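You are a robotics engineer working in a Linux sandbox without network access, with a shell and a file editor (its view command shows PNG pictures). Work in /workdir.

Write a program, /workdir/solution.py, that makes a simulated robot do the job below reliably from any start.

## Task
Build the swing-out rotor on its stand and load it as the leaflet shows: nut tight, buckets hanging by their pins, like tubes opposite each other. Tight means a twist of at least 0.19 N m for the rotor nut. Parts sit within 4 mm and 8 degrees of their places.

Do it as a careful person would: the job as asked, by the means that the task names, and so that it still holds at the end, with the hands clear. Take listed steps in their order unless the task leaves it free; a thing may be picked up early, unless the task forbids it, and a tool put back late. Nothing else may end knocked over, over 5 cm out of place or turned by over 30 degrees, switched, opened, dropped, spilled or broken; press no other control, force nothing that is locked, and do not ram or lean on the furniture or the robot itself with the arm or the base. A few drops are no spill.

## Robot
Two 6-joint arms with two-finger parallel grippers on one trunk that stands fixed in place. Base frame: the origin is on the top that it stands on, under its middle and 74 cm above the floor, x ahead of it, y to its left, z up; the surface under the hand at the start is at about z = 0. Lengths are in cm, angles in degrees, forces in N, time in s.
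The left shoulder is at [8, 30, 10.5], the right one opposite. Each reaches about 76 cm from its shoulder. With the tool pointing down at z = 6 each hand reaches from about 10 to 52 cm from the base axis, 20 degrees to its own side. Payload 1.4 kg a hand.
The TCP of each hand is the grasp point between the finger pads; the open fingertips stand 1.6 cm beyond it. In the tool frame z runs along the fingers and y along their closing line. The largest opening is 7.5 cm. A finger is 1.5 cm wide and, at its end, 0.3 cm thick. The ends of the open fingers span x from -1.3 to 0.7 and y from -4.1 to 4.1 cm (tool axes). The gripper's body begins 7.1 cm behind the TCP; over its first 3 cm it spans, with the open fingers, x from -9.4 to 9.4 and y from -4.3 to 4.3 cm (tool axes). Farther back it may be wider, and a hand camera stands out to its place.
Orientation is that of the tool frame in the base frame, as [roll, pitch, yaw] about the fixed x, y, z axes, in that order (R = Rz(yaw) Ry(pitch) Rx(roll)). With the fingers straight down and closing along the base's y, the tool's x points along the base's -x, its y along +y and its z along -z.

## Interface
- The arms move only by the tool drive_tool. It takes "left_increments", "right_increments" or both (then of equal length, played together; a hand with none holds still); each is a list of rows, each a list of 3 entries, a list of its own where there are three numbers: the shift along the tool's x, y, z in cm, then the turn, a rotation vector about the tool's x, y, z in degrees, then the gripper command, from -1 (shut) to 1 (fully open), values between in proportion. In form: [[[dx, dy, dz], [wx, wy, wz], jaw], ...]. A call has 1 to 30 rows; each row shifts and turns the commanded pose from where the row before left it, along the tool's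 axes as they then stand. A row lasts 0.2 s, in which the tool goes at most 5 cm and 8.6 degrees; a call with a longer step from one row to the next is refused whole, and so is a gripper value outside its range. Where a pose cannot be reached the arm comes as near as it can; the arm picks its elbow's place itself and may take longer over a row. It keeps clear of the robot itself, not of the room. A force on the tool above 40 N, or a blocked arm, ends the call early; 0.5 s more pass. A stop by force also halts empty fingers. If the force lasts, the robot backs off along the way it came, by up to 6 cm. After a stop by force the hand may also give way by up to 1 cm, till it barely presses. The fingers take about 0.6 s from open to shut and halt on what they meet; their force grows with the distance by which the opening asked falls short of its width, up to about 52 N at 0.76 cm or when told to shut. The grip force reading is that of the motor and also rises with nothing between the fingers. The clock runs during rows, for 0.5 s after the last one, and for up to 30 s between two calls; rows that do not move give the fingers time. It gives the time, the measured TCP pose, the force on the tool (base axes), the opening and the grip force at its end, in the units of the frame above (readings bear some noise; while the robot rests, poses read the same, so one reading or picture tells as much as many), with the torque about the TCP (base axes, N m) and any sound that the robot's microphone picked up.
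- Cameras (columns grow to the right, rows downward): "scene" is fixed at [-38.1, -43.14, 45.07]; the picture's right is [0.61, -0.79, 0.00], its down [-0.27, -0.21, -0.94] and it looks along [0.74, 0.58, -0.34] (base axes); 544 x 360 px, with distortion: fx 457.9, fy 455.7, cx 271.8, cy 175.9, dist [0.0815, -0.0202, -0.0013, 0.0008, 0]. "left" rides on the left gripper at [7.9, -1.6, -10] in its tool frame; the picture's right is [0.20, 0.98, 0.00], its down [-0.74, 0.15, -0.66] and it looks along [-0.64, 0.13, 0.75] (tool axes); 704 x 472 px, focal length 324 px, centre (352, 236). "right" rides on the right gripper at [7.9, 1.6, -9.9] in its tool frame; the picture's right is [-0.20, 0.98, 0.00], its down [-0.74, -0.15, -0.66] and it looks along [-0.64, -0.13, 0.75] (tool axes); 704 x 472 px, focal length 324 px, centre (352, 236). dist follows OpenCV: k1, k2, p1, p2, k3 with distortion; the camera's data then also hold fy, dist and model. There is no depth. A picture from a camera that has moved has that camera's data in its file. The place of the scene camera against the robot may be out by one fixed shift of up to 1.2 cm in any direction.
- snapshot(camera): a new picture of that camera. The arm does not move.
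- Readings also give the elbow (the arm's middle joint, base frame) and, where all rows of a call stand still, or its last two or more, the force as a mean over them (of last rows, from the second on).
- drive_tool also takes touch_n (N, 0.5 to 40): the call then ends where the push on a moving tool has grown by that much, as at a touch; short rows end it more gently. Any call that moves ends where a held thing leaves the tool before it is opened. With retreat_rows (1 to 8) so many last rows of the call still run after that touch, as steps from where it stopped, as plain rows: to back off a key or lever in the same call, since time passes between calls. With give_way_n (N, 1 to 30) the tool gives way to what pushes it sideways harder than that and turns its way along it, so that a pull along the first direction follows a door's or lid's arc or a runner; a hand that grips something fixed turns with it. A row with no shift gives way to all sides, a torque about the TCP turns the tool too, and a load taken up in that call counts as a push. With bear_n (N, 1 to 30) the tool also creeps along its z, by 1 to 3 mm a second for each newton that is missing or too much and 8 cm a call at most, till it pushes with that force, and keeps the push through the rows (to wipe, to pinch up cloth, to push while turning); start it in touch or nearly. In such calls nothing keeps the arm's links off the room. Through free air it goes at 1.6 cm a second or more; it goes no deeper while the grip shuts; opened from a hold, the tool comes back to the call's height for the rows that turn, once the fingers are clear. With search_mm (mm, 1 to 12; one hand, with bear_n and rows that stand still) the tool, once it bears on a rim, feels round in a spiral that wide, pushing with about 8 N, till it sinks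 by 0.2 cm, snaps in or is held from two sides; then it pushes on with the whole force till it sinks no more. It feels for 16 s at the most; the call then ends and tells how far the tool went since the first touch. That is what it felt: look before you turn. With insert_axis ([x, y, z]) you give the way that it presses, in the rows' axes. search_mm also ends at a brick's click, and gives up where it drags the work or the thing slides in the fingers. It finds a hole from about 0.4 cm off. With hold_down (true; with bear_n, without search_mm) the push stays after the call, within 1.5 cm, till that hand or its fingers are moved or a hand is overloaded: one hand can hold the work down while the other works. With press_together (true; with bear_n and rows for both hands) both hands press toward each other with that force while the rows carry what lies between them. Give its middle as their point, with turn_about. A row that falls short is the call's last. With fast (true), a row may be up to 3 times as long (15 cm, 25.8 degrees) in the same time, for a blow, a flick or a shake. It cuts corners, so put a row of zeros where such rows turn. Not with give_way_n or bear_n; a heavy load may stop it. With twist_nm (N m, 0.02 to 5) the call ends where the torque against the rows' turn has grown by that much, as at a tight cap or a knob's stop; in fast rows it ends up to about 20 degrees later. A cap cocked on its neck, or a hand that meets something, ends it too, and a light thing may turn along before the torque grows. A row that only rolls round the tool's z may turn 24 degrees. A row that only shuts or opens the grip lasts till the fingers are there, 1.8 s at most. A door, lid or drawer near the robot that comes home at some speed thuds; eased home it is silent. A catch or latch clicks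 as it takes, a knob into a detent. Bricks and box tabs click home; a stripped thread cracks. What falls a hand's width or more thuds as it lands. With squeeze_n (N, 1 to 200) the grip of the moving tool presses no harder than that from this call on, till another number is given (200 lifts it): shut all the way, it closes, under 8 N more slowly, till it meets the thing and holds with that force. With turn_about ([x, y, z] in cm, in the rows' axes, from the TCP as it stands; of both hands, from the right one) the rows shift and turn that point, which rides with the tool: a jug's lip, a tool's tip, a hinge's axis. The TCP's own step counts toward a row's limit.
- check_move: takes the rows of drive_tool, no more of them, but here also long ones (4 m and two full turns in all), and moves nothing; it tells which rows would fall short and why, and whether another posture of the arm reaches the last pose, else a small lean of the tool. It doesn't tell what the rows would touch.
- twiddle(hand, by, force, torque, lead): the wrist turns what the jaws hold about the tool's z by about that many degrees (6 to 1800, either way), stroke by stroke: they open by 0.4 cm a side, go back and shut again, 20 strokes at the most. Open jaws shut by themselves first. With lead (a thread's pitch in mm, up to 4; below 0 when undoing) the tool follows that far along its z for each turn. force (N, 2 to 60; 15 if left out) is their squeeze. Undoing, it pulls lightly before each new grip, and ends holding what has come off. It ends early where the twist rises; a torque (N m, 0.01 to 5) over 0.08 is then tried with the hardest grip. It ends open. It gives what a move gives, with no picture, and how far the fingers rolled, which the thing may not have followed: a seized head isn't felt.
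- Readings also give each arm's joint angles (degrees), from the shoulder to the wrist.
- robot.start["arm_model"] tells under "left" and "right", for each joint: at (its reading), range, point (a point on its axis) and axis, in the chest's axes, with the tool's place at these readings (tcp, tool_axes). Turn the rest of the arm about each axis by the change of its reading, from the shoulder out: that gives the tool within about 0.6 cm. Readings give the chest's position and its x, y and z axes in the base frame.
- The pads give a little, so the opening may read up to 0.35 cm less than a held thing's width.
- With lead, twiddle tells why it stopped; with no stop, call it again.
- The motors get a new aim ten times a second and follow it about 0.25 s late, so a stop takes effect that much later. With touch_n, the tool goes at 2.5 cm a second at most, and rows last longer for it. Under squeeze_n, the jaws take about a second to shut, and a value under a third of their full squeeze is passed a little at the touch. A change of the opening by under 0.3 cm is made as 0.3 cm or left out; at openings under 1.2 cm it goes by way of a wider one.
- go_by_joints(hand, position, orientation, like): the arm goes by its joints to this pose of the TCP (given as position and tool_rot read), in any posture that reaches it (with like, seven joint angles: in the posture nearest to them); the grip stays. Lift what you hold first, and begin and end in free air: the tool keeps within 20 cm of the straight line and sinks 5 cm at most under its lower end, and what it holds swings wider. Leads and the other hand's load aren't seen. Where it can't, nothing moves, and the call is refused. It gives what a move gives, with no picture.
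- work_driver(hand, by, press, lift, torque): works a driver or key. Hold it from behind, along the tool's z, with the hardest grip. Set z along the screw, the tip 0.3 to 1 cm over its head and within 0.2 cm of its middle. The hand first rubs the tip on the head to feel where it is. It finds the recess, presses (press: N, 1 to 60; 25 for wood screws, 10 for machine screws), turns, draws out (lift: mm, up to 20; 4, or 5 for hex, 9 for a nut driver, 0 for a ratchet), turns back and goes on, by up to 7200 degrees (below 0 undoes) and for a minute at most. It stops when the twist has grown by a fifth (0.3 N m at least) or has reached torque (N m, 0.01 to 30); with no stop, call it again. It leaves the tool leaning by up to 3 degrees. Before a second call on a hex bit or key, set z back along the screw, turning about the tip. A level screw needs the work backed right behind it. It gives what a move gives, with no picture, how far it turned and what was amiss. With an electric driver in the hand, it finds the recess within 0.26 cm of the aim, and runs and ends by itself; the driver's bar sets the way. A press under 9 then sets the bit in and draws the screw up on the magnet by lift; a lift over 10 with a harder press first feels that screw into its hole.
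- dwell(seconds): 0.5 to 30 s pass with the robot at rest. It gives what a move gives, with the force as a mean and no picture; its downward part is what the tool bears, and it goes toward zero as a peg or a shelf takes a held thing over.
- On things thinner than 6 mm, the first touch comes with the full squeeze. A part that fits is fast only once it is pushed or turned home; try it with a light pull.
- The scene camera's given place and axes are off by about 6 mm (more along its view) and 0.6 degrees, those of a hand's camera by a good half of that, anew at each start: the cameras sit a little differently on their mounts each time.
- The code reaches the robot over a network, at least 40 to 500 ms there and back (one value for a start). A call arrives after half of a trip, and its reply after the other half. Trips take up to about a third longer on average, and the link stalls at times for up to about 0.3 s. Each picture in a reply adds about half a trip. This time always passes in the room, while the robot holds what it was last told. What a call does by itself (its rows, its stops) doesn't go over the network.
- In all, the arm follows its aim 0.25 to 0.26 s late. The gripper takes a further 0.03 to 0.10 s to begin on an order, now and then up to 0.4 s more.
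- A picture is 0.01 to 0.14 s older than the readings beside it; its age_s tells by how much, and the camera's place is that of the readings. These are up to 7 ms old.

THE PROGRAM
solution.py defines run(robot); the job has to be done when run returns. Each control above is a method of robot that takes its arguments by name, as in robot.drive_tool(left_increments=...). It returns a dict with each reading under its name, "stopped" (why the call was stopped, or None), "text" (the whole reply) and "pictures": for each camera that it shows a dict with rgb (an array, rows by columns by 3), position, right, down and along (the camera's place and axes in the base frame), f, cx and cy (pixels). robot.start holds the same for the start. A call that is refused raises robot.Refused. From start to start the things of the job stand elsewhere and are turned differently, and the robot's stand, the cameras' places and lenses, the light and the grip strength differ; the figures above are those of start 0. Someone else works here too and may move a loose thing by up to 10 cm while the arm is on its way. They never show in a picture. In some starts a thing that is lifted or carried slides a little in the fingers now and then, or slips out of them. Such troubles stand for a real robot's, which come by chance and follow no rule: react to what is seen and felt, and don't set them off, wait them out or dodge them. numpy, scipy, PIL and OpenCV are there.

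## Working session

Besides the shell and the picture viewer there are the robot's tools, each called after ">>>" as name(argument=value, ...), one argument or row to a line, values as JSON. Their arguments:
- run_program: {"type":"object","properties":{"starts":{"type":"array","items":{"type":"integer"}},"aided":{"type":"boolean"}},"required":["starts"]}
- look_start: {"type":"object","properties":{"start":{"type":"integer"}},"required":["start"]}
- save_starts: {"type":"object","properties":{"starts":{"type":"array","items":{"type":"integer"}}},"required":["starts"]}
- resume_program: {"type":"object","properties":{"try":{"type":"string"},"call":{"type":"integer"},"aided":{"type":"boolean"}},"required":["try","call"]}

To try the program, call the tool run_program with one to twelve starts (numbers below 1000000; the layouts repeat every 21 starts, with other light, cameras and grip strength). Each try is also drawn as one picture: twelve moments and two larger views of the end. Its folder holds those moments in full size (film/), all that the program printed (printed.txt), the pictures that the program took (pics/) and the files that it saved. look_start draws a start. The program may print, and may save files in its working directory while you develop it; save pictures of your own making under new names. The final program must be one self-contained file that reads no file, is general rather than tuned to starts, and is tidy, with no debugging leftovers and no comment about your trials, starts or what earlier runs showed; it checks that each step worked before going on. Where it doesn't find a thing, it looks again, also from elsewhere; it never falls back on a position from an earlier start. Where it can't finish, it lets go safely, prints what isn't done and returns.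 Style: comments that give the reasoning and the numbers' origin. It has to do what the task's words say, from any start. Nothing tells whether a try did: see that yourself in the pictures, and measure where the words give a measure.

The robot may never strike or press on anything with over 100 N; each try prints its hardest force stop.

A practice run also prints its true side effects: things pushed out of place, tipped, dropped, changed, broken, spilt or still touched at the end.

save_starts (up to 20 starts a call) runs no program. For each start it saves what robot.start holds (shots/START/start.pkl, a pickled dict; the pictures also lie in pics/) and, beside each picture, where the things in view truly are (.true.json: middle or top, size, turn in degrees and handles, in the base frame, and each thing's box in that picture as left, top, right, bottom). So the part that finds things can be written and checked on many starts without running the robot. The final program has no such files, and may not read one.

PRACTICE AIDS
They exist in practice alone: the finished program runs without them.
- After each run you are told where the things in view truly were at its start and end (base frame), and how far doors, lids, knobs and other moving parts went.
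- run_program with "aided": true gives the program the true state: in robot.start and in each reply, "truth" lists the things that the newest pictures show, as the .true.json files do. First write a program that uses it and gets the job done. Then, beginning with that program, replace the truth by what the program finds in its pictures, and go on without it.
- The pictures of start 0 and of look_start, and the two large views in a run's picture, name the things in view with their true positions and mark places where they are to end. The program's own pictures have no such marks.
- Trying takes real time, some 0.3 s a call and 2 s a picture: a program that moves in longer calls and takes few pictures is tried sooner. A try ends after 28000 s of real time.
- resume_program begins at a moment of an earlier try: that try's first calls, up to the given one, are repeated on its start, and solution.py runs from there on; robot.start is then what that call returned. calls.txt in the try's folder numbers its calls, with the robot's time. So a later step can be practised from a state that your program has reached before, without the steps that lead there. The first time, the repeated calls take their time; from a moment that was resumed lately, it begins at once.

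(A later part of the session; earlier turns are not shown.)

```bash
cd /workdir && cat src/g_arm.py src/h_plan.py
```

```text
# ---------------------------------------------------------------------------- moving an arm

class Arm(Hand):
    """Drives one arm through true poses."""

    # A swing that dies away leaves each joint in the middle of its band of friction.
    SHAKE = np.repeat((2.0, -1.5, 1.1, -0.8, 0.5, -0.25, 0.0), 2)
    SHAKE_AXES = unit(np.array(list(itertools.product((1, 2, 3), range(-3, 4), range(-3, 4))), float))
    DROP = 1.2  # the last stretch of every approach leads down, so that friction acts alike

    def __init__(self, robot, side):
        super().__init__(robot.start, side)
        self.robot = robot
        self.aim = self.read  # the commanded pose, which the rows' increments add to
        self.lag = np.zeros(6)  # by how much the aim must lead, coming down; in outward_axes()
        self.opening, self.squeeze = OPEN, 200
        self.gap = robot.start[side + "_finger_gap"]
        self.load = None
        self.parked = False

    def take_in(self, reply):
        self.reply = reply
        self.read, self.gap = self.pose_in(reply), reply[self.side + "_finger_gap"]
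        self.twist = reply[self.side + "_ft_torque"][2]  # about the vertical

    def begin(self):
        """The commanded pose is not told, so this sets it: a little over the present one."""
        start, aim = self.robot.start, raised(self.read, 2.0)
        try:
            self.take_in(self.robot.go_by_joints(hand=self.side, position=aim[:3, 3].tolist(),
                                                 orientation=start[self.side + "_tool_rot"],
                                                 like=start[self.side + "_joint angles"]))
            self.aim = self.read if self.reply["stopped"] else aim
        except self.robot.Refused:
            pass  # then it is within a centimetre of the reading, which arrive() makes up for

    def rows(self, aims):
        steps = inv(np.array([self.aim, *aims[:-1]])) @ np.array(aims)
        jaw = float(2 * self.opening / OPEN - 1)
        return {self.side + "_increments": [[step[:3, 3].tolist(), rotvec(step).tolist(), jaw]
                                            for step in steps]}

    def reaches(self, tool):
        """Asks the robot, which keeps a margin of its own from its body."""
        return "fall short" not in self.robot.check_move(**self.rows(self.aims_for([tool])))["text"]

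    def play(self, aims):
        """Commands one pose a row. Returns why the robot stopped early, if it did."""
        self.parked = False
        for first in range(0, len(aims), 30):
            part = aims[first:first + 30]
            try:
                self.take_in(self.robot.drive_tool(**self.rows(part), squeeze_n=self.squeeze))
            except self.robot.Refused as refusal:
                return str(refusal)
            self.aim = part[-1]
            if self.reply["stopped"] or "out of reach" in self.reply["text"]:
                self.aim = self.read
                return self.reply["stopped"] or "out of reach"
        return None

    def outward_axes(self, tools):
        """Turns a step in axes that swing with the arm (x outward, z up) into the base's axes."""
        bearings = bearing_of(tools[..., :3, 3] - self.foot)
        return in_axes(rot(np.multiply.outer(bearings, EZ)))

    def aims_for(self, tools):
        reads = self.to_read(np.array(tools))
        steps = self.outward_axes(reads) @ self.lag
        return pose(reads[:, :3, 3] + steps[:, :3], rot(steps[:, 3:]) @ reads[:, :3, :3])

    def run(self, aims):
        """Plays aims, with further rows between those too far apart, and comes to rest."""
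        aims = [self.aim, *aims]
        stopped = self.play([*(aim for pair in zip(aims, aims[1:]) for aim in between(*pair, 4, 8)),
                             aims[-1]])
        if self.load and not self.holds():
            raise Trouble(f"the {self.load.shape.name} has slipped out of the fingers")
        if stopped:
            raise Trouble(f"the {self.side} arm was stopped: {stopped}")

    def holds(self):
        """Whether the load is still between the fingers, if only by a narrower part of it."""
        return self.gap > 0.55 * GRIPS[self.load.shape].width

    def follow(self, tools, opening=None):
        self.opening = self.opening if opening is None else opening
        self.run(self.aims_for(tools))
        if norm(self.true()[:3, 3] - tools[-1][:3, 3]) > 2.5:
            self.aim = self.read
            raise Trouble(f"the {self.side} arm fell short")
        # Over hundreds of calls the sum of the increments drifts from the robot's own by some
        # millimetres. In free air the reading is unbiased, so the sum is drawn toward it.
        tcp = self.aim[:3, 3]
        self.aim = nudged(self.aim, 0.2 * step_between(self.aim, self.read, tcp), tcp)

    def rise(self, height):
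        """Moves straight up; slowly at first, while a part may still be in its hole."""
        self.run(raised(self.aim, np.r_[np.arange(0.3, height, 0.9), height]))

    def sink(self, depth):
        self.run(raised(self.aim, np.linspace(0, -depth, int(abs(depth) / 0.4) + 3)[1:]))

    def set_opening(self, opening):
        self.opening = min(opening, OPEN)
        self.run([self.aim])

    def shut(self, squeeze):
        self.squeeze, self.opening = squeeze, 0.0
        self.run([self.aim] * 2)

    def shake(self, aim, pivot, amounts):
        """Aims that swing about the pivot, round the axis that stirs all joints best."""
        joints = lever(pivot - aim[:3, 3]) @ self.effects(aim[None])[0, :, :6]
        swing = self.linkage.solve(aim[None])[2][0, 1]  # the shoulder's axis
        axes = self.SHAKE_AXES @ np.array([swing, np.cross(swing, EZ), EZ])
        stir = abs(np.linalg.pinv(joints, 1e-3)[:, 3:] @ axes.T).min(0)
        axis = axes[stir.argmax()] * min(0.8 / stir.max(), 1.8)
        return [about(pivot, amount * axis) @ aim for amount in amounts]

    def arrive(self, goal, pivot, within, tries=4):
        """Comes down to a pose until the pivot, which rides with the tool, is that near its place."""
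        miss = step_between(self.true(), goal, pivot)
        for attempt in range(tries):
            aim = self.aims_for([goal])[0]
            top = raised(aim, self.DROP)
            above = raised(self.aim, max(top[2, 3] - self.aim[2, 3], 0))
            # A small miss is mended without the swing, which scatters by half a millimetre itself.
            rough = norm(miss[:2]) > 0.22 or norm(miss[3:]) > 1.3
            swing = self.shake(top, pivot + self.DROP * EZ, self.SHAKE) if rough else []
            self.run([above, top, *swing, *raised(aim, self.DROP * np.array([0.7, 0.4, 0.2, 0.07, 0]))])
            miss = step_between(self.true(), goal, pivot)
            self.lag += self.outward_axes(goal).T @ lever(goal[:3, 3] - pivot) @ miss
            if norm(self.lag[:3]) > 2.0 or norm(self.lag[3:]) > 5:  # more than friction does
                self.lag = np.zeros(6)
                raise Trouble(f"the {self.side} hand is held back")
            if norm(miss[:3] * (1, 1, 0.4)) < within and norm(miss[3:]) < 0.6 + 6 * within:
                return
# ---------------------------------------------------------------------------- planning

# Balls that fill a finger, as (x, distance outward from the pad, z, radius), and the hand behind.
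FINGER_BALLS = np.array([(x, out, z, radius) for xs, out, z, radius in (
    ((-0.5, 0.35), 0.1, 1.2, 0.3), ((-1.2, -0.4, 0.35), 0.15, 0.3, 0.42),
    ((-2.0, -0.9, 0.2), 0.25, -1.0, 0.6), ((-3.1, -1.6, 0.0), 0.5, -2.5, 0.85),
    ((-5.2, -2.8, -0.3), 0.85, -4.2, 1.2), ((-7.5, -4.2, -0.7), 1.3, -6.1, 1.55)) for x in xs])
BODY_BALLS = np.array([(x, y, -9.0, 2.4) for x in (-7.2, -4.4, -1.6) for y in (-2.4, 2.4)]
                      + [(-4.4, 0, -13, 3.5), (-4.4, 0, -17, 3.8), (-8, 0, -17, 3.5), (3, 0, -12, 2)])
PAD = np.array([-0.1, 0, 0.9])  # the point of the pads that is set on a part's axis
ARM_FOOT = Shape("foot", 2, 5.6, 14.5).drum(5.6, 0, 14.5)
MAST = Shape("mast", 1, 10.0, 70.0).drum(5.2, 0, 10).box((-10, -3, 0), (1.5, 3, 70))
MAST_PLACE = (-2, 0, 0)  # the robot's camera mast, between the arms
YAWS, PITCHES = np.arange(0, 360, 10.0), np.arange(-12, 73, 6.0)
# A lying part is taken with its head ahead of the hand or behind it. Where there is little room,
# also by its foot, or at an angle, in which the closing fingers either clamp or swivel it.
BEHIND, BY_FOOT, SWIVEL = np.array(np.meshgrid((0, 1), (0, 1), (0, 30, -30))).reshape(3, -1, 1)
LYING_PITCHES = np.arange(-42, 49, 6.0)
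PARKED = (55, 21, 22, 0, 18)
SLACK = 1.5  # by this much the fingers open wider than a part


def mirrored(arm, posture):
    """A posture of the left arm, as Planner.posture() gives it, for either arm."""
    return np.array(posture, float) * (1 if arm.side == "left" else (-1, 1, 1, -1, 1))


def opening_for(shape, frame):
    return GRIPS[shape].width + SLACK * (2 if lies(frame) else 1)


def grips_on(shape, frame):
    """Tool poses that hold a part by its head, for each of YAWS (from its own) and PITCHES.

    If it lies: for each way to take it, and each of LYING_PITCHES.
    """
    axis, floor = frame[:3, 2], GRIPS[shape].floor
    if lies(frame):
        axes = hand_axes(bearing_of(axis) + 180 * BEHIND + SWIVEL, LYING_PITCHES)
        floor = np.where(BY_FOOT, 1.8, floor - 0.7 * (SWIVEL != 0))  # so that both fingers meet it
    else:
        axes = hand_axes(yaw_of(frame) + YAWS[:, None], PITCHES)
    dip = (axis @ axes @ (PAD - FINGER_OUTLINE[1:4]).T).max(-1)
    return pose(frame[:3, 3] + np.multiply.outer(floor + dip, axis) - axes @ PAD, axes)


def over_turns(merits, period):
    """For each of YAWS, the best merit among the turns that leave a part looking the same."""
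    return np.max([np.roll(merits, k, 0) for k in range(0, len(YAWS), int(period // 10) or 1)], 0)


def load_balls(thing):
    """Balls that fill a held part, in the tool frame."""
    shape = thing.shape
    if shape is ROTOR:
        middles, radius = np.r_[ring(7, 0.6, 8), ring(4.2, 0.6, 8), ring(1.5, 0.6, 4)], 1.2
    else:
        radius = shape.radius + 0.5 * (shape is BUCKET)
        lowest = min(0.8 * radius, shape.height / 2)
        middles = np.outer(np.arange(lowest, shape.height, radius), EZ)
    return np.c_[carry(thing.local, middles), np.full(len(middles), radius)]


class Planner:
    """Judges poses by reach and by room, and finds ways between them."""

    def __init__(self):
        self.world = None
        self.random = np.random.default_rng(0)

    def balls(self, arm, tools, gap, load=None):
        """Middles and radii of the balls that fill the arm: hand and load first, then links."""
        fingers = [(FINGER_BALLS + (0, gap / 2, 0, 0)) * (1, side, 1, 1) for side in (1, -1)]
        camera = [*arm.eye.mount[:3, 3] - 0.5 * arm.eye.mount[:3, 2], 2.3]
        own = np.vstack([*fingers, BODY_BALLS, camera, *([load_balls(load)] if load else [])])
        joints = arm.linkage.solve(tools)[1]
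        links = [joints[:, k] + share * (joints[:, k + 1] - joints[:, k])
                 for k in (1, 2) for share in (0.4, 0.6, 0.8, 1.0)]
        return (np.concatenate([carry(tools, own[:, :3]), np.stack(links, 1)], 1),
                np.r_[own[:, 3], [4.2] * len(links)])

    def room(self, arm, tools, gap, load=None, skip=()):
        """For each tool pose, the least distance of arm and load from everything else."""
        middles, radii = self.balls(arm, tools, gap, load)
        hand = np.arange(len(radii)) < len(radii) - 8
        apart = np.minimum(middles[..., 2] - radii, 4.0)
        apart[:, :2 * len(FINGER_BALLS)] += 1.0  # the fingers are meant to come near the table
        if self.world.wall is not None:
            apart = np.minimum(apart, -carry(inv(self.world.wall), middles)[..., 1] - radii - 1)
        other = next(each for each in self.world.hands if each is not arm)
        # Each solid with the balls that must clear it, and a margin. The leaflet's place is known
        # less well, and the robot refuses to come within some centimetres of its other arm.
        solids = [(thing.shape, thing.frame, True, 0.6 * (thing.shape is LEAFLET))
                  for thing in self.world.things if thing not in skip and thing is not arm.load]
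        solids += [(MAST, pose(MAST_PLACE), True, 0.0),
                   (ARM_FOOT, pose(other.foot), True, 3.5),
                   (ARM_FOOT, pose(arm.foot), hand, 0.0)]
        for shape, frame, which, margin in solids:
            reach = math.hypot(shape.radius, shape.height / 2) + radii + margin + 2
            near = which & (norm(middles - carry(frame, shape.middle)) < reach)
            if near.any():
                distance = shape.distance(carry(inv(frame), middles[near]))
                distance -= np.broadcast_to(radii, near.shape)[near] + margin
                apart[near] = np.minimum(apart[near], distance)
        # One arm moves at a time, while the other is parked.
        other_middles, other_radii = self.balls(other, self.parking(other)[None], 0.0)
        big = other_radii > 1.1
        for middle, radius in zip(other_middles[0, big], other_radii[big]):
            if norm(tools[:, :3, 3] - middle).min() < 35:
                apart = np.minimum(apart, norm(middles - middle) - radii - radius - 4)
        # The hand's camera stands out toward the arm's own links.
        camera = 2 * len(FINGER_BALLS) + len(BODY_BALLS)
        own = norm(middles[:, ~hand] - middles[:, camera, None]).min(1) - 6.0
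        own = np.minimum(own, ARM_FOOT.distance(middles[:, camera] - arm.foot) - 3.3)
        return np.minimum(apart.min(1), own)

    def leeway(self, arm, tools):
        return arm.linkage.leeway(arm.to_read(tools, 1))[0]

    def merit(self, arm, tools, lift, gap, skip):
        """How good each pose is to work at and to leave upward; -inf where it will not do."""
        shape, tools = tools.shape[:-2], tools.reshape(-1, 4, 4)
        leeway = np.minimum(self.leeway(arm, tools), self.leeway(arm, raised(tools, lift)))
        level = abs(tools[:, 2, 1]) < 0.15  # ways are planned for a level closing line
        room = np.where(level & (leeway > 1.5), 4.0, -1.0)
        for height in (0, 1.2, *np.arange(3, lift, 2.5), lift):
            fit = room > 0.3
            if fit.any():
                room[fit] = np.minimum(room[fit], self.room(arm, raised(tools[fit], height), gap,
                                                            skip=skip))
        outward = unit((tools[:, :3, 3] - arm.foot) * (1, 1, 0))
        askew = np.degrees(np.arccos(np.clip((np.cross(tools[:, :3, 1], EZ) * outward).sum(1), -1, 1)))
        pitch = np.degrees(np.arccos(np.clip(-tools[:, 2, 2], -1, 1)))
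        # A steep hand sees a seat best. One in line with a well bent arm moves most truly.
        merit = (2 * np.minimum(room, 1.6) - (pitch / 28) ** 2 - (askew / 70) ** 2
                 - np.maximum(6 - leeway, 0) ** 2 / 2)
        return np.where(room > 0.3, merit, -np.inf).reshape(shape)

    @staticmethod
    def posture(arm, tool):
        """Bearing, distance, height, yaw from the bearing and pitch: the terms of a way."""
        way = tool[:2, 3] - arm.foot[:2]
        bearing, (yaw, pitch) = bearing_of(way), hand_angles(tool)
        return np.array([bearing, norm(way), tool[2, 3], wrap(yaw - bearing), pitch])

    @staticmethod
    def tools_at(arm, postures):
        bearing, out, height, yaw, pitch = np.array(postures, float).T
        places = arm.foot + out[:, None] * heading(bearing)
        return pose(places + np.outer(height, EZ), hand_axes(bearing + yaw, pitch))

    def parking(self, arm):
        return self.tools_at(arm, [mirrored(arm, PARKED)])[0]

    @staticmethod
    def leg(start, end):
        """Postures from one to another, a row of at most 2.5 cm and 6 degrees apart."""
        change = end - start
        length = norm(change[:3] * (math.radians(max(start[1], end[1])), 1, 1))
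        turn = math.hypot(max(abs(change[0] + change[3]), abs(change[3])), change[4])
        count = int(max(length / 2.5, turn / 6)) + 1
        return start + np.outer(np.arange(1, count + 1) / count, change)

    def route(self, arm, goal, gap):
        """Tool poses that lead to the goal: straight if possible, else higher and farther in."""
        ends = np.array([arm.true(), goal])
        start, end = (self.posture(arm, tool) for tool in ends)
        end_room = self.room(arm, ends, gap, arm.load) - 0.15
        least_leeway = min(1.5, self.leeway(arm, ends).min() - 0.5)

        def free(legs):
            tools = self.tools_at(arm, np.vstack(legs))
            away = norm(tools[:, None, :3, 3] - ends[:, :3, 3])
            needed = np.minimum((end_room + 0.25 * away).min(1), margin)
            good = self.leeway(arm, tools) > least_leeway
            if good.any():
                good[good] = self.room(arm, tools[good], gap, arm.load) > needed[good]
            return [part.all() for part in np.split(good, np.cumsum([len(leg) for leg in legs])[:-1])]

        def grown(paths, count):
            """These paths, and more that go on to a further stop in free air, mostly up and in."""
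            stems = [paths[k] for k in self.random.integers(len(paths), size=count)]
            last = np.array([stem[-1] for stem in stems])
            rise, back, unwind, tip = self.random.random((4, count)) ** np.c_[[0.8, 2.5, 2, 2]]
            _, out, height, yaw, pitch = last.T
            tried = last + np.c_[0 * out, back * (20 - out), rise * np.maximum(4, 30 - height),
                                 -unwind * yaw, tip * (38 - pitch)]
            if len(paths) > 1 or count > 12:  # the easy ways have failed, so feel round nearer by
                tried += (last - tried) * self.random.random((count, 1)) ** 2
                scatter = np.outer(1 + 4 * self.random.random(count) ** 3, (5, 3, 0.5, 5, 5))
                tried += self.random.normal(0, scatter)
            fine = free([self.leg(*pair) for pair in zip(last, tried)])
            return paths + [[*stem, stop] for stem, stop, good in zip(stems, tried, fine) if good]

        def along(path):
            return np.vstack([self.leg(*pair) for pair in zip(path, path[1:])])

        outs, backs = [[start]], [[end]]
        for count, margin in zip((12, 40, 80, 160, 160, 160, None), (1.4, 1.4, 1.4, 1.4, 1, 1, 1)):
            pairs = list(itertools.product(outs, backs))
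            pairs = [pairs[k] for k in self.random.permutation(len(pairs))[:170]]
            fine = free([self.leg(out[-1], back[-1]) for out, back in pairs])
            ways = [along(out + back[::-1]) for out, back in itertools.compress(pairs, fine)]
            if ways:
                return [*self.tools_at(arm, min(ways, key=len))[:-1], goal]
            if count:
                outs, backs = grown(outs, count), grown(backs, count)
        raise NoWay(f"no free way for the {arm.side} arm")
```

```bash
cd /workdir && cat src/i_look.py; sed -n 1,250p src/j_job.py
```

```text
# ---------------------------------------------------------------------------- looking

# Postures for looking round, as Planner.posture() gives them for the left arm. On the near ring
# the fingertips stay over the tallest parts (12.5 cm) and well short of the leaflet.
NEAR_RING, FAR_RING = (17, 16.5, 0, 4), (27, 21, 0, 14)
NEAR_BEARINGS = {"left": (-15, -50, -85, 20, 60, 105), "right": (0, -45, -90, -20, 45)}
FAR_BEARINGS = {"left": (75, 42, 12, -18, -50), "right": (10, -22, -55)}
BACKLASH = spread(0.2, 0.4)  # the play in the joints shifts a hand by some millimetres, unread
ASKEW = spread(0.35, 4)  # a part that may not have gone right into its seat


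def slacks_of(thing):
    """How a thing can have moved since it was seen last, in its own axes; the likelier way first."""
    if isinstance(thing.parent, Hand):  # it can slide and turn in the plane of the pads
        to_own = in_axes(thing.local).T @ lever(thing.local[:3, 3] - PAD)
        return [to_own @ spread((0.35, 0.04, 0.35), (0.7, 6, 1.5)) @ to_own.T]
    if thing.seat:
        return [play_of(thing.shape) if thing.checked else ASKEW]
    if thing.shape is STAND:
        return [spread((0.5, 0.5, 0.1), (0.2, 0.2, 0)), spread(0, (0, 0, 6))]
    return [resting(thing.shape, thing.frame, 0.5, 0.12)]


class Lookout:
    """Keeps the map up to date, and moves the arms through it."""

    def __init__(self, robot):
        self.robot = robot
        self.arms = [Arm(robot, side) for side in ("left", "right")]
        self.world = None
        self.planner = Planner()
        self.last_seen = {}

    def snapshot(self, arm):
        return Picture(self.robot.snapshot(camera=arm.side)["pictures"][arm.side], arm)

    def survey(self):
        """Looks round with both hands, learns their errors and maps the table."""
        pictures = []
        for arm in self.arms:  # nothing is known yet, so straight up and in, then along the ring
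            arm.begin()
            here = self.planner.posture(arm, arm.read)
            way = [here, (here[0], here[1], 16, here[3], 8), (here[0], 24, 19, 0, 12)]
            for k, posture in enumerate([*((b, *NEAR_RING) for b in NEAR_BEARINGS[arm.side]), PARKED]):
                way.append(mirrored(arm, posture))
                legs = [self.planner.leg(*np.array(pair)) for pair in zip(way, way[1:])]
                arm.follow(self.planner.tools_at(arm, np.vstack(legs)), OPEN if k < 3 else 0.0)
                way = way[-1:]
                pictures.append(self.snapshot(arm))
                if k < 3:
                    arm.eye.calibrate(pictures[-1])
                pictures[-1].shelve()
            arm.parked = True
        self.map_from(pictures)
        for arm in self.arms:
            for bearing in FAR_BEARINGS[arm.side]:
                goal = self.planner.tools_at(arm, [mirrored(arm, (bearing, *FAR_RING))])
                if self.planner.room(arm, goal, 0.0)[0] > 3:
                    self.move(arm, goal[0])
                    pictures.append(self.snapshot(arm))
                    pictures[-1].shelve()
        self.map_from(pictures)

    def go_through(self, pictures, shapes):
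        """Measures the known things in these pictures, and adds those of these kinds that are new."""
        world = self.world
        for thing in world.things:
            thing.merit = 0.0
        for picture in pictures:
            world.begin(picture)
            for thing in world.in_view(picture, 75):
                seen = world.measure(picture, [thing], picture.hand.rest, [BACKLASH])
                thing.merit += 0 if seen is None else 1 if seen else -0.7
                if seen and not shapes:
                    world.turn(picture, thing)
            for shape in shapes:
                world.discover(picture, shape)
            picture.shelve()
        for shape in PARTS:
            for rank, thing in enumerate(sorted(world.of(shape), key=lambda thing: -thing.merit)):
                if thing.merit <= 0 or rank >= shape.count + bool(shapes):
                    world.things.remove(thing)

    def learn_errors(self, pictures):
        """Begins a map with the parts that can't be mistaken. Tells how well the pictures agree."""
        self.world = self.planner.world = Map(self.arms)
        self.go_through(pictures, (SLEEVE, BUCKET, STAND))
        return sum(thing.merit - 1 for thing in self.world.things)

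    def map_from(self, pictures):
        """Makes the map afresh from these pictures."""
        postures = [arm.read for arm in self.arms]
        for arm in self.arms:
            own = [picture for picture in pictures if picture.hand is arm]
            for picture in own:
                picture.mask_hand()
            tints = sorted((picture.greenest() for picture in own), key=sum)
            arm.eye.table_tint = np.median(tints[:len(tints) * 2 // 3], 0)
        # A wrong fit among the first would mislead all later ones, so several orders are tried.
        orders = [pictures, pictures[::-1], pictures[1::2] + pictures[::2]]
        self.learn_errors(max(orders, key=self.learn_errors))
        world = self.world
        world.things.clear()
        world.find_leaflet(pictures)
        self.go_through(pictures, PARTS)
        self.go_through(pictures, ())
        self.place_rack()
        world.table = world.from_above(pictures, TABLE)
        world.find_wall()
        for arm, read in zip(self.arms, postures):
            arm.read = read

    def place_rack(self):
        """The rack is not looked for: its tubes stand in a row along its middle."""
        tubes = [tube for tube in self.world.of(*TUBES) if not tube.parent and not lies(tube.frame)]
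        if len(tubes) == 4:
            places = np.array([tube.place * (1, 1, 0) for tube in tubes])
            row = np.linalg.svd(places - places.mean(0))[2][0]
            frame = upright(places.mean(0), bearing_of(row))
            rack = self.world.of(RACK) or [self.world.add(RACK, frame, spread(0, 0))]
            rack[0].local = frame

    def lose(self, thing):
        self.last_seen[thing.shape] = thing.place
        self.world.things.remove(thing)

    def missing(self):
        return [shape for shape in PARTS if len(self.world.of(shape)) < shape.count]

    def look(self, arm, *wanted):
        """Takes a picture and measures all in it. Tells for each wanted thing if it was seen."""
        world, picture = self.world, self.snapshot(arm)
        world.begin(picture)
        things = [thing for thing in world.in_view(picture, 45) if thing.shape is not LEAFLET]
        # All that stands is first laid on the picture together, and then the stand with its load:
        # many edges at once don't catch on their neighbours, as those of one part may.
        at_rest = [thing for thing in things if not isinstance(thing.parent, Hand)]
        if len(at_rest) > 1:
            world.measure(picture, at_rest, arm.rest, [BACKLASH])
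        seated = [thing for thing in things if thing.checked]
        seen = {}
        if seated:
            stand = seated[0].bearers[-1]
            seen[stand] = world.measure(picture, [stand, *seated], stand.slot, slacks_of(stand))
        for thing in things:
            sought = thing in wanted and not thing.checked
            if thing in seen:
                world.measure(picture, [thing])
            else:
                seen[thing] = world.measure(picture, [thing], thing.slot, slacks_of(thing), sought)
            if seen[thing]:
                thing.merit = 1.0
                world.turn(picture, thing)
            elif seen[thing] is False and thing.shape is STAND:
                world.find_again(picture, thing)
            elif seen[thing] is False and not thing.parent:
                # It may only be hidden by an arm, unless the bare table shows in its place.
                bare = picture.share_of(TABLE, thing.frame[None], thing.shape.inside)[0] > 0.4
                thing.merit = min(thing.merit, 1) - 0.6 * bare - 1.1 * sought
                if thing.merit < 0:
                    self.lose(thing)
        for shape in self.missing():
            world.discover(picture, shape, fallen=True)
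        self.place_rack()
        return [seen.get(thing) for thing in wanted]

    def move(self, arm, goal, opening=None):
        """Takes an arm to a pose by a free way, once the other one is out of the way."""
        for other in self.arms:
            if other is not arm:
                self.park(other)
        self.travel(arm, goal, opening)

    def travel(self, arm, goal, opening=None):
        gap = arm.gap if opening is None else max(arm.gap, opening)
        arm.follow(self.planner.route(arm, goal, gap), opening)

    def park(self, arm):
        if not arm.parked:
            self.travel(arm, self.planner.parking(arm))
            arm.parked = True

    def viewpoints(self):
        """Arms and tool poses to look from, over all that stands."""
        found = []
        for arm in self.arms:
            tools = self.planner.tools_at(arm, [
                mirrored(arm, (bearing, out, height, yaw, pitch))
                for bearing in range(-105, 121, 15) for yaw in (-75, -35, 0, 35, 75)
                for out, height, pitch in ((16, 16.5, 5), (26, 17, 6), (27, 22, 18), (37, 19, 22),
                                           (47, 19, 36))])
            tools = tools[self.planner.leeway(arm, tools) > 2]
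            found += [(arm, tool) for tool in tools[self.planner.room(arm, tools, 0.0) > 1.5]]
        return found

    def search(self, shapes):
        """Looks for missing parts, each time from where most of the likely places are in view.

        Tells if all parts of these kinds are then in the map.
        """
        if not set(shapes) & set(self.missing()):
            return True
        spots = TABLE_GRID[(TABLE_GRID % 2 == 0).all(1) & (self.world.table.ravel() > -0.9)]
        chance = 0.02 + sum(np.exp(-(norm(spots - self.last_seen[shape] * (1, 1, 0)) / 14) ** 2)
                            for shape in shapes if shape in self.last_seen)
        chance = chance * np.where(norm(spots - (25, 15, 0)) < 52, 1, 0.1)
        views, clear = self.viewpoints(), []
        for arm, tool in views:  # the camera sees 47 by 36 degrees to a side; its hand hides the top
            x, y, z = carry(inv(tool @ arm.eye.mount), spots).T
            clear.append((abs(x) < 0.95 * z) & (y > -0.62 * z) & (y < 0.6 * z)
                         & ((y < -0.1 * z) | (abs(x) > 0.4 * z)) & (z < 42))
        clear = np.array(clear, np.float32)
        for _ in range(18):
            best = (clear @ chance).argmax()
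            chance, clear[best] = chance * (1 - 0.75 * clear[best]), 0
            try:
                self.move(*views[best], 0.0)
            except NoWay:
                continue
            self.look(views[best][0])
            if not set(shapes) & set(self.missing()):
                return True
        return False
# ---------------------------------------------------------------------------- the job

class Seat(collections.namedtuple("Seat", "parent local entry mouth within keyed", defaults=[True])):
    """A place for a part, at `local` in the parent thing's frame (or on the table).

    The part passes over the parent when it is `entry` higher, and begins to fit at `mouth`
    higher, where it should be `within` that much of the middle. If `keyed`, its turn matters.
    """

    @property
    def frame(self):
        """Upright under the mouth, even if the parent is a bucket that hangs a little askew."""
        if not self.parent:
            return self.local
        frame = self.parent.frame @ self.local
        return upright(carry(frame, self.mouth * EZ) - self.mouth * EZ, yaw_of(frame))

    @property
    def deep(self):
        """Whether it is a long smooth bore, which guides the part by itself."""
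        return self.mouth > 5

    @property
    def chain(self):
        return [self.parent, *self.parent.bearers] if self.parent else []

    def in_view(self, arm, tool):
        """Whether its mouth is well inside the picture's near edge, 36 degrees off the middle."""
        _, down, along = carry(inv(tool @ arm.eye.mount), carry(self.frame, self.mouth * EZ))
        return down > -0.6 * along


ROTOR_LEVEL = SHOULDER + COLLAR.height
WASHER_LEVEL = ROTOR_LEVEL + ROTOR.height
NUT_LEVEL = WASHER_LEVEL + WASHER.height
THREAD = 0.8  # the nut drops on to the stud until it is this far from the washer
TWIST = 0.29  # N m beyond friction: 0.19 is asked, and the stand begins to spin at about 0.8
SLEEVE_FLOOR, TUBE_FLOOR = 0.8, 0.6  # of a sleeve in its bucket, and of a tube in its sleeve
ORDER = ([COLLAR], [ROTOR], [WASHER], [NUT], [BUCKET], [SLEEVE], TUBES)
TOLERANCE = (0.4, 8.0)  # how far off and how askew the task lets a part sit
SPARE_ROUNDS = 14  # for troubles, in each step of the leaflet
REGRIP = -30.0  # the merit of a grip on a lying part that will only do to lay it down elsewhere
HOVER = 1.4  # the room under a part, or under the fingertips, before they come down


def clearance(shape, frame):
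    """How high a hand rises from its grip for the fingertips to be well over the part."""
    return HOVER + (shape.radius + 0.8 if lies(frame) else shape.height - GRIPS[shape].floor)


def pick_lift(shape, frame):
    """How high a hand stands over its grip to look, and to draw the part out."""
    return RACK.height + 1 if shape in TUBES and not lies(frame) else clearance(shape, frame)


def spot_at(frame, keyed=False):
    """A place on the table to set a part down on for a while."""
    return Seat(None, frame, 0.5, 0.0, 0.5, keyed)


def home_of(thing):
    """The place where a part stands now: on the table, or in a hole of the rack."""
    frame, depth = upright(thing.place, yaw_of(thing.frame)), RACK.height - TUBE_FOOT
    return Seat(None, frame, depth + 0.5, depth, 0.15) if thing.shape in TUBES else spot_at(frame)


def by_foot(shape, local):
    """Whether a part with this pose in the tool frame is held far below its head."""
    return carry(inv(local), PAD)[2] < GRIPS[shape].floor - 2


def slant_of(local):
    """The pitch at which a hand holds a part upright, given the part's pose in the tool frame."""
    return math.degrees(math.atan2(-local[0, 2], -local[2, 2]))


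def slant_cost(shape, pitch):
    """What a hand's pitch costs in fitting a part: the camera must look down on the close fits.

    Past 33 degrees it loses sight of a tube's tip, but that finds its hole from 5 mm off.
    """
    cost = np.where(pitch > 33, 3.0, 0.0) if shape in TUBES else np.where(pitch > 47, np.inf, 0.0)
    return np.where((pitch < -25) | (pitch > 78), np.inf, cost)


class Job(Lookout):
    inspected = tight = reviewed = False
    fruitless = 0  # searches
    targets = ()  # the seats still to try for the held part, the best first
    target = None  # the one that it is being fitted into

    def seats_for(self, shape):
        """The free seats for this kind of part, farthest first, as a hand reaches over the near."""
        world = self.world
        if shape is BUCKET:
            place = pose((FORK_RADIUS, 0, FORK_FLOOR + PIN_RADIUS - PIN_HEIGHT))
            seats = [Seat(world.of(ROTOR)[0], upright((0, 0, 0), yaw) @ place, 6.3, 1.0, 0.06)
                     for yaw in range(0, 360, 90)]
        elif shape is SLEEVE or shape in TUBES:
            holder, floor, within = ((BUCKET, SLEEVE_FLOOR, 0.06) if shape is SLEEVE
                                     else (SLEEVE, TUBE_FLOOR, 0.15))
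            seats = [Seat(thing, pose(floor * EZ), holder.height - floor, holder.height - floor,
                          within) for thing in world.of(holder) if thing.seat]
        else:
            level, mouth, within = {COLLAR: (SHOULDER, SHAFT_TOP, 0.09),
                                    ROTOR: (ROTOR_LEVEL, SHAFT_TOP, 0.05),
                                    WASHER: (WASHER_LEVEL, STUD_TOP, 0.05),
                                    NUT: (NUT_LEVEL + THREAD, STUD_TOP, 0.05)}[shape]
            seats = [Seat(world.of(STAND)[0], pose(level * EZ), STUD_TOP - level, mouth - level,
                          within)]
        done = [thing for thing in world.of(*(TUBES if shape in TUBES else [shape])) if thing.seat]

        def allowed(seat):
            # Seats side by side are 9 cm apart, opposite ones 12.7. Like tubes go opposite.
            apart = [(norm(seat.frame[:2, 3] - thing.place[:2]), thing.shape) for thing in done]
            return all(distance > 4 and (shape not in TUBES or (distance > 11) == (other is shape))
                       for distance, other in apart)

        return sorted(filter(allowed, seats), key=self.nearness)

    def nearness(self, seat):
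        return -norm(seat.frame[:3, 3] - self.arms[0].foot)

    def under(self, seat):
        """What a seat rests on: the grips are made to pass it closely."""
        on_stand = seat.parent and seat.parent.shape is STAND
        return [thing for thing in self.world.things
                if thing is seat.parent or (on_stand and thing.parent is seat.parent)]

    def merits(self, arm, thing, frame=None, seat=None):
        """The merit of each grip on a part: where it stands or would stand, or in a seat."""
        shape = thing.shape
        frame = seat.frame if seat else thing.frame if frame is None else frame
        lift = seat.entry + HOVER if seat else pick_lift(shape, frame)
        skip = [thing, *self.under(seat)] if seat else [thing, thing.parent]
        tools = grips_on(shape, frame)
        return self.planner.merit(arm, tools, lift, opening_for(shape, frame), skip)

    def room_at(self, spots, thing):
        """How far each of these spots on the table is from all that stands there but one thing."""
        return np.min([other.distance(spots.reshape(-1, 3)) for other in self.world.things
                       if not other.parent and other is not thing], 0).reshape(spots.shape[:-1])

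    def free_spots(self, thing, radius):
        """Spots on the table with this much room and some to spare, to set a part down on."""
        width = int(4 * radius + 8)
        table = cv2.blur(self.world.table, (width, width)).ravel()
        spots = TABLE_GRID[(table > -0.1) & (TABLE_GRID % 2 == 0).all(1)]
        for other in self.world.things:
            if other is not thing:
                spots = spots[other.distance(spots) > radius + 3.5 + 3 * (other.shape is STAND)]
        return spots[norm(spots - MAST_PLACE) > 14 + radius]

    def handovers(self, thing, period, picks, ends):
        """Options, as plan() lists them, to set a part down for the other hand or a better grip."""
        last = max(self.arms, key=lambda arm: ends[arm].max())
        spots = self.free_spots(thing, thing.shape.radius)
        for arm in (arm for arm in self.arms if np.isfinite(picks[arm].max())):
            cost = sum((norm(spots - each.foot) - best) ** 2
                       for each, best in ((last, 28), (arm, 33 + 10 * (arm is last))))
            for _ in range(min(5, len(spots))):
                spot = spots[cost.argmin()]
                cost[norm(spots - spot) < 5] = np.inf
                there = {each: self.merits(each, thing, upright(spot)) for each in {arm, last}}
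                for k in range(int(period // 10) or 1):
                    put, take = (np.roll(there[each], -k, 0) if period else
                                 over_turns(there[each], 0) for each in (arm, last))
                    rest = (take + ends[last]).max() / 2 - 2.5
                    yield ((picks[arm] + over_turns(put, period)) / 2 + rest, arm,
                           spot_at(upright(spot, YAWS[k]), period > 0))

    def righting(self, thing, at_seat):
        """The merit of each grip on a lying part for what follows, given the pitches' at its seat.

        The hand tips by a right angle. Then a tube goes to its seat, and others on to the table.
        """
        shape, frame, pitch = thing.shape, thing.frame, LYING_PITCHES + 90 - 180 * BEHIND
        if shape in TUBES:
            merits = np.interp(pitch, PITCHES, np.maximum(at_seat, REGRIP), REGRIP, REGRIP)
        else:  # beyond these pitches the hand would meet the table, or a finger the bucket's pin
            fits = (pitch < 75) & (pitch > (0 if shape is BUCKET else -57))
            merits = np.where(fits, (48 - abs(pitch)) / 4 - 3 * BEHIND, REGRIP)
        merits = np.where(SWIVEL, REGRIP - 2, np.where(BY_FOOT, REGRIP, merits))
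        # If it is swivelled, its other end must not be pressed against anything.
        ways = heading(bearing_of(frame[:3, 2]) + 180 * (1 - BY_FOOT) + SWIVEL)
        spots = carry(grips_on(shape, frame)[:, 0], [PAD]) + np.c_[[0.4, 0.8]] * shape.height * ways
        free = self.room_at(spots, thing).min(1, keepdims=True) > shape.radius + 0.4
        return np.where((SWIVEL == 0) | free, merits, -np.inf)

    def plan(self, thing, seat):
        """The best way to take a part toward its seat: merit, arm, grip and where it goes next."""
        shape, fallen = thing.shape, lies(thing.frame)
        period = shape.period if thing.turn_known else 0
        picks = {arm: self.merits(arm, thing) for arm in self.arms}
        tools = grips_on(shape, thing.frame)
        for arm, tool in thing.failed:
            apart = norm(rotvec((tools @ inv(tool)).reshape(-1, 4, 4))).reshape(tools.shape[:2])
            picks[arm] -= 3 * np.exp(-(apart / 25) ** 2)
        ends = {arm: over_turns(self.merits(arm, thing, seat=seat), period)
                - slant_cost(shape, PITCHES) for arm in self.arms}
        if fallen:
            ends = {arm: self.righting(thing, ends[arm].max(0)) for arm in self.arms}
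        options = [(picks[arm] + ends[arm], arm, seat) for arm in self.arms]
        if shape not in TUBES and not fallen and max(merits.max() for merits, *_ in options) < 0.4:
            options += self.handovers(thing, period, picks, ends)
        merits, arm, target = max(options, key=lambda option: option[0].max())
        return merits.max(), arm, np.unravel_index(merits.argmax(), merits.shape), target

    def inspect(self, thing, enough, others=()):
        """Looks at a thing from close by and from different sides, until it was seen often enough.

        For each picture that showed it, tells which of the others were seen.
        """
        sightings, used = [], []
        for _ in range(enough + 3):
            top = max(each.place[2] + each.shape.height for each in [thing, *others])
            tools = pose([*thing.place[:2], top + 3], hand_axes(YAWS[:, None], PITCHES))
            merits = np.array([self.planner.merit(arm, tools, 1.3, OPEN, ()) for arm in self.arms])
            for yaw in used:
                merits -= 2 * np.exp(-(wrap(YAWS - yaw) / 35) ** 2)[:, None]
            if not np.isfinite(merits.max()):
                break
            arm, yaw, pitch = np.unravel_index(merits.argmax(), merits.shape)
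            used.append(YAWS[yaw])
            self.move(self.arms[arm], tools[yaw, pitch], OPEN)
            seen, *rest = self.look(self.arms[arm], thing, *others)
            sightings += [rest] if seen else []
            if len(sightings) == enough or thing not in self.world.things:
                break
        return sightings

    def headroom(self, arm, tool, gap, least, *skip):
        """How far a hand can go straight up from a pose: at best until it is over all parts."""
        lifts = np.arange(least, max(12.5 - tool[2, 3], least + 0.5), 1.0)
        tools = raised(tool, lifts)
        free = ((self.planner.leeway(arm, tools) > 2)
                & (self.planner.room(arm, tools, gap, arm.load, skip) > 0.5))
        return lifts[max(np.cumprod(free).sum() - 1, 0)]

    def pick(self, arm, thing, grip):
        """Takes a part. Returns False, with empty hand, if it stands otherwise than planned."""
        shape, planned, turn_known = thing.shape, thing.frame, thing.turn_known
        low, opening = clearance(shape, planned), opening_for(shape, planned)
        high = self.headroom(arm, grips_on(shape, planned)[grip], opening,
                             pick_lift(shape, planned), thing)
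        for k, lift in enumerate([high, low] if high > low + 2 else [low]):
            goal = raised(grips_on(shape, thing.frame)[grip], lift)
            if k == 0:
                self.move(arm, goal, opening)
            else:
```

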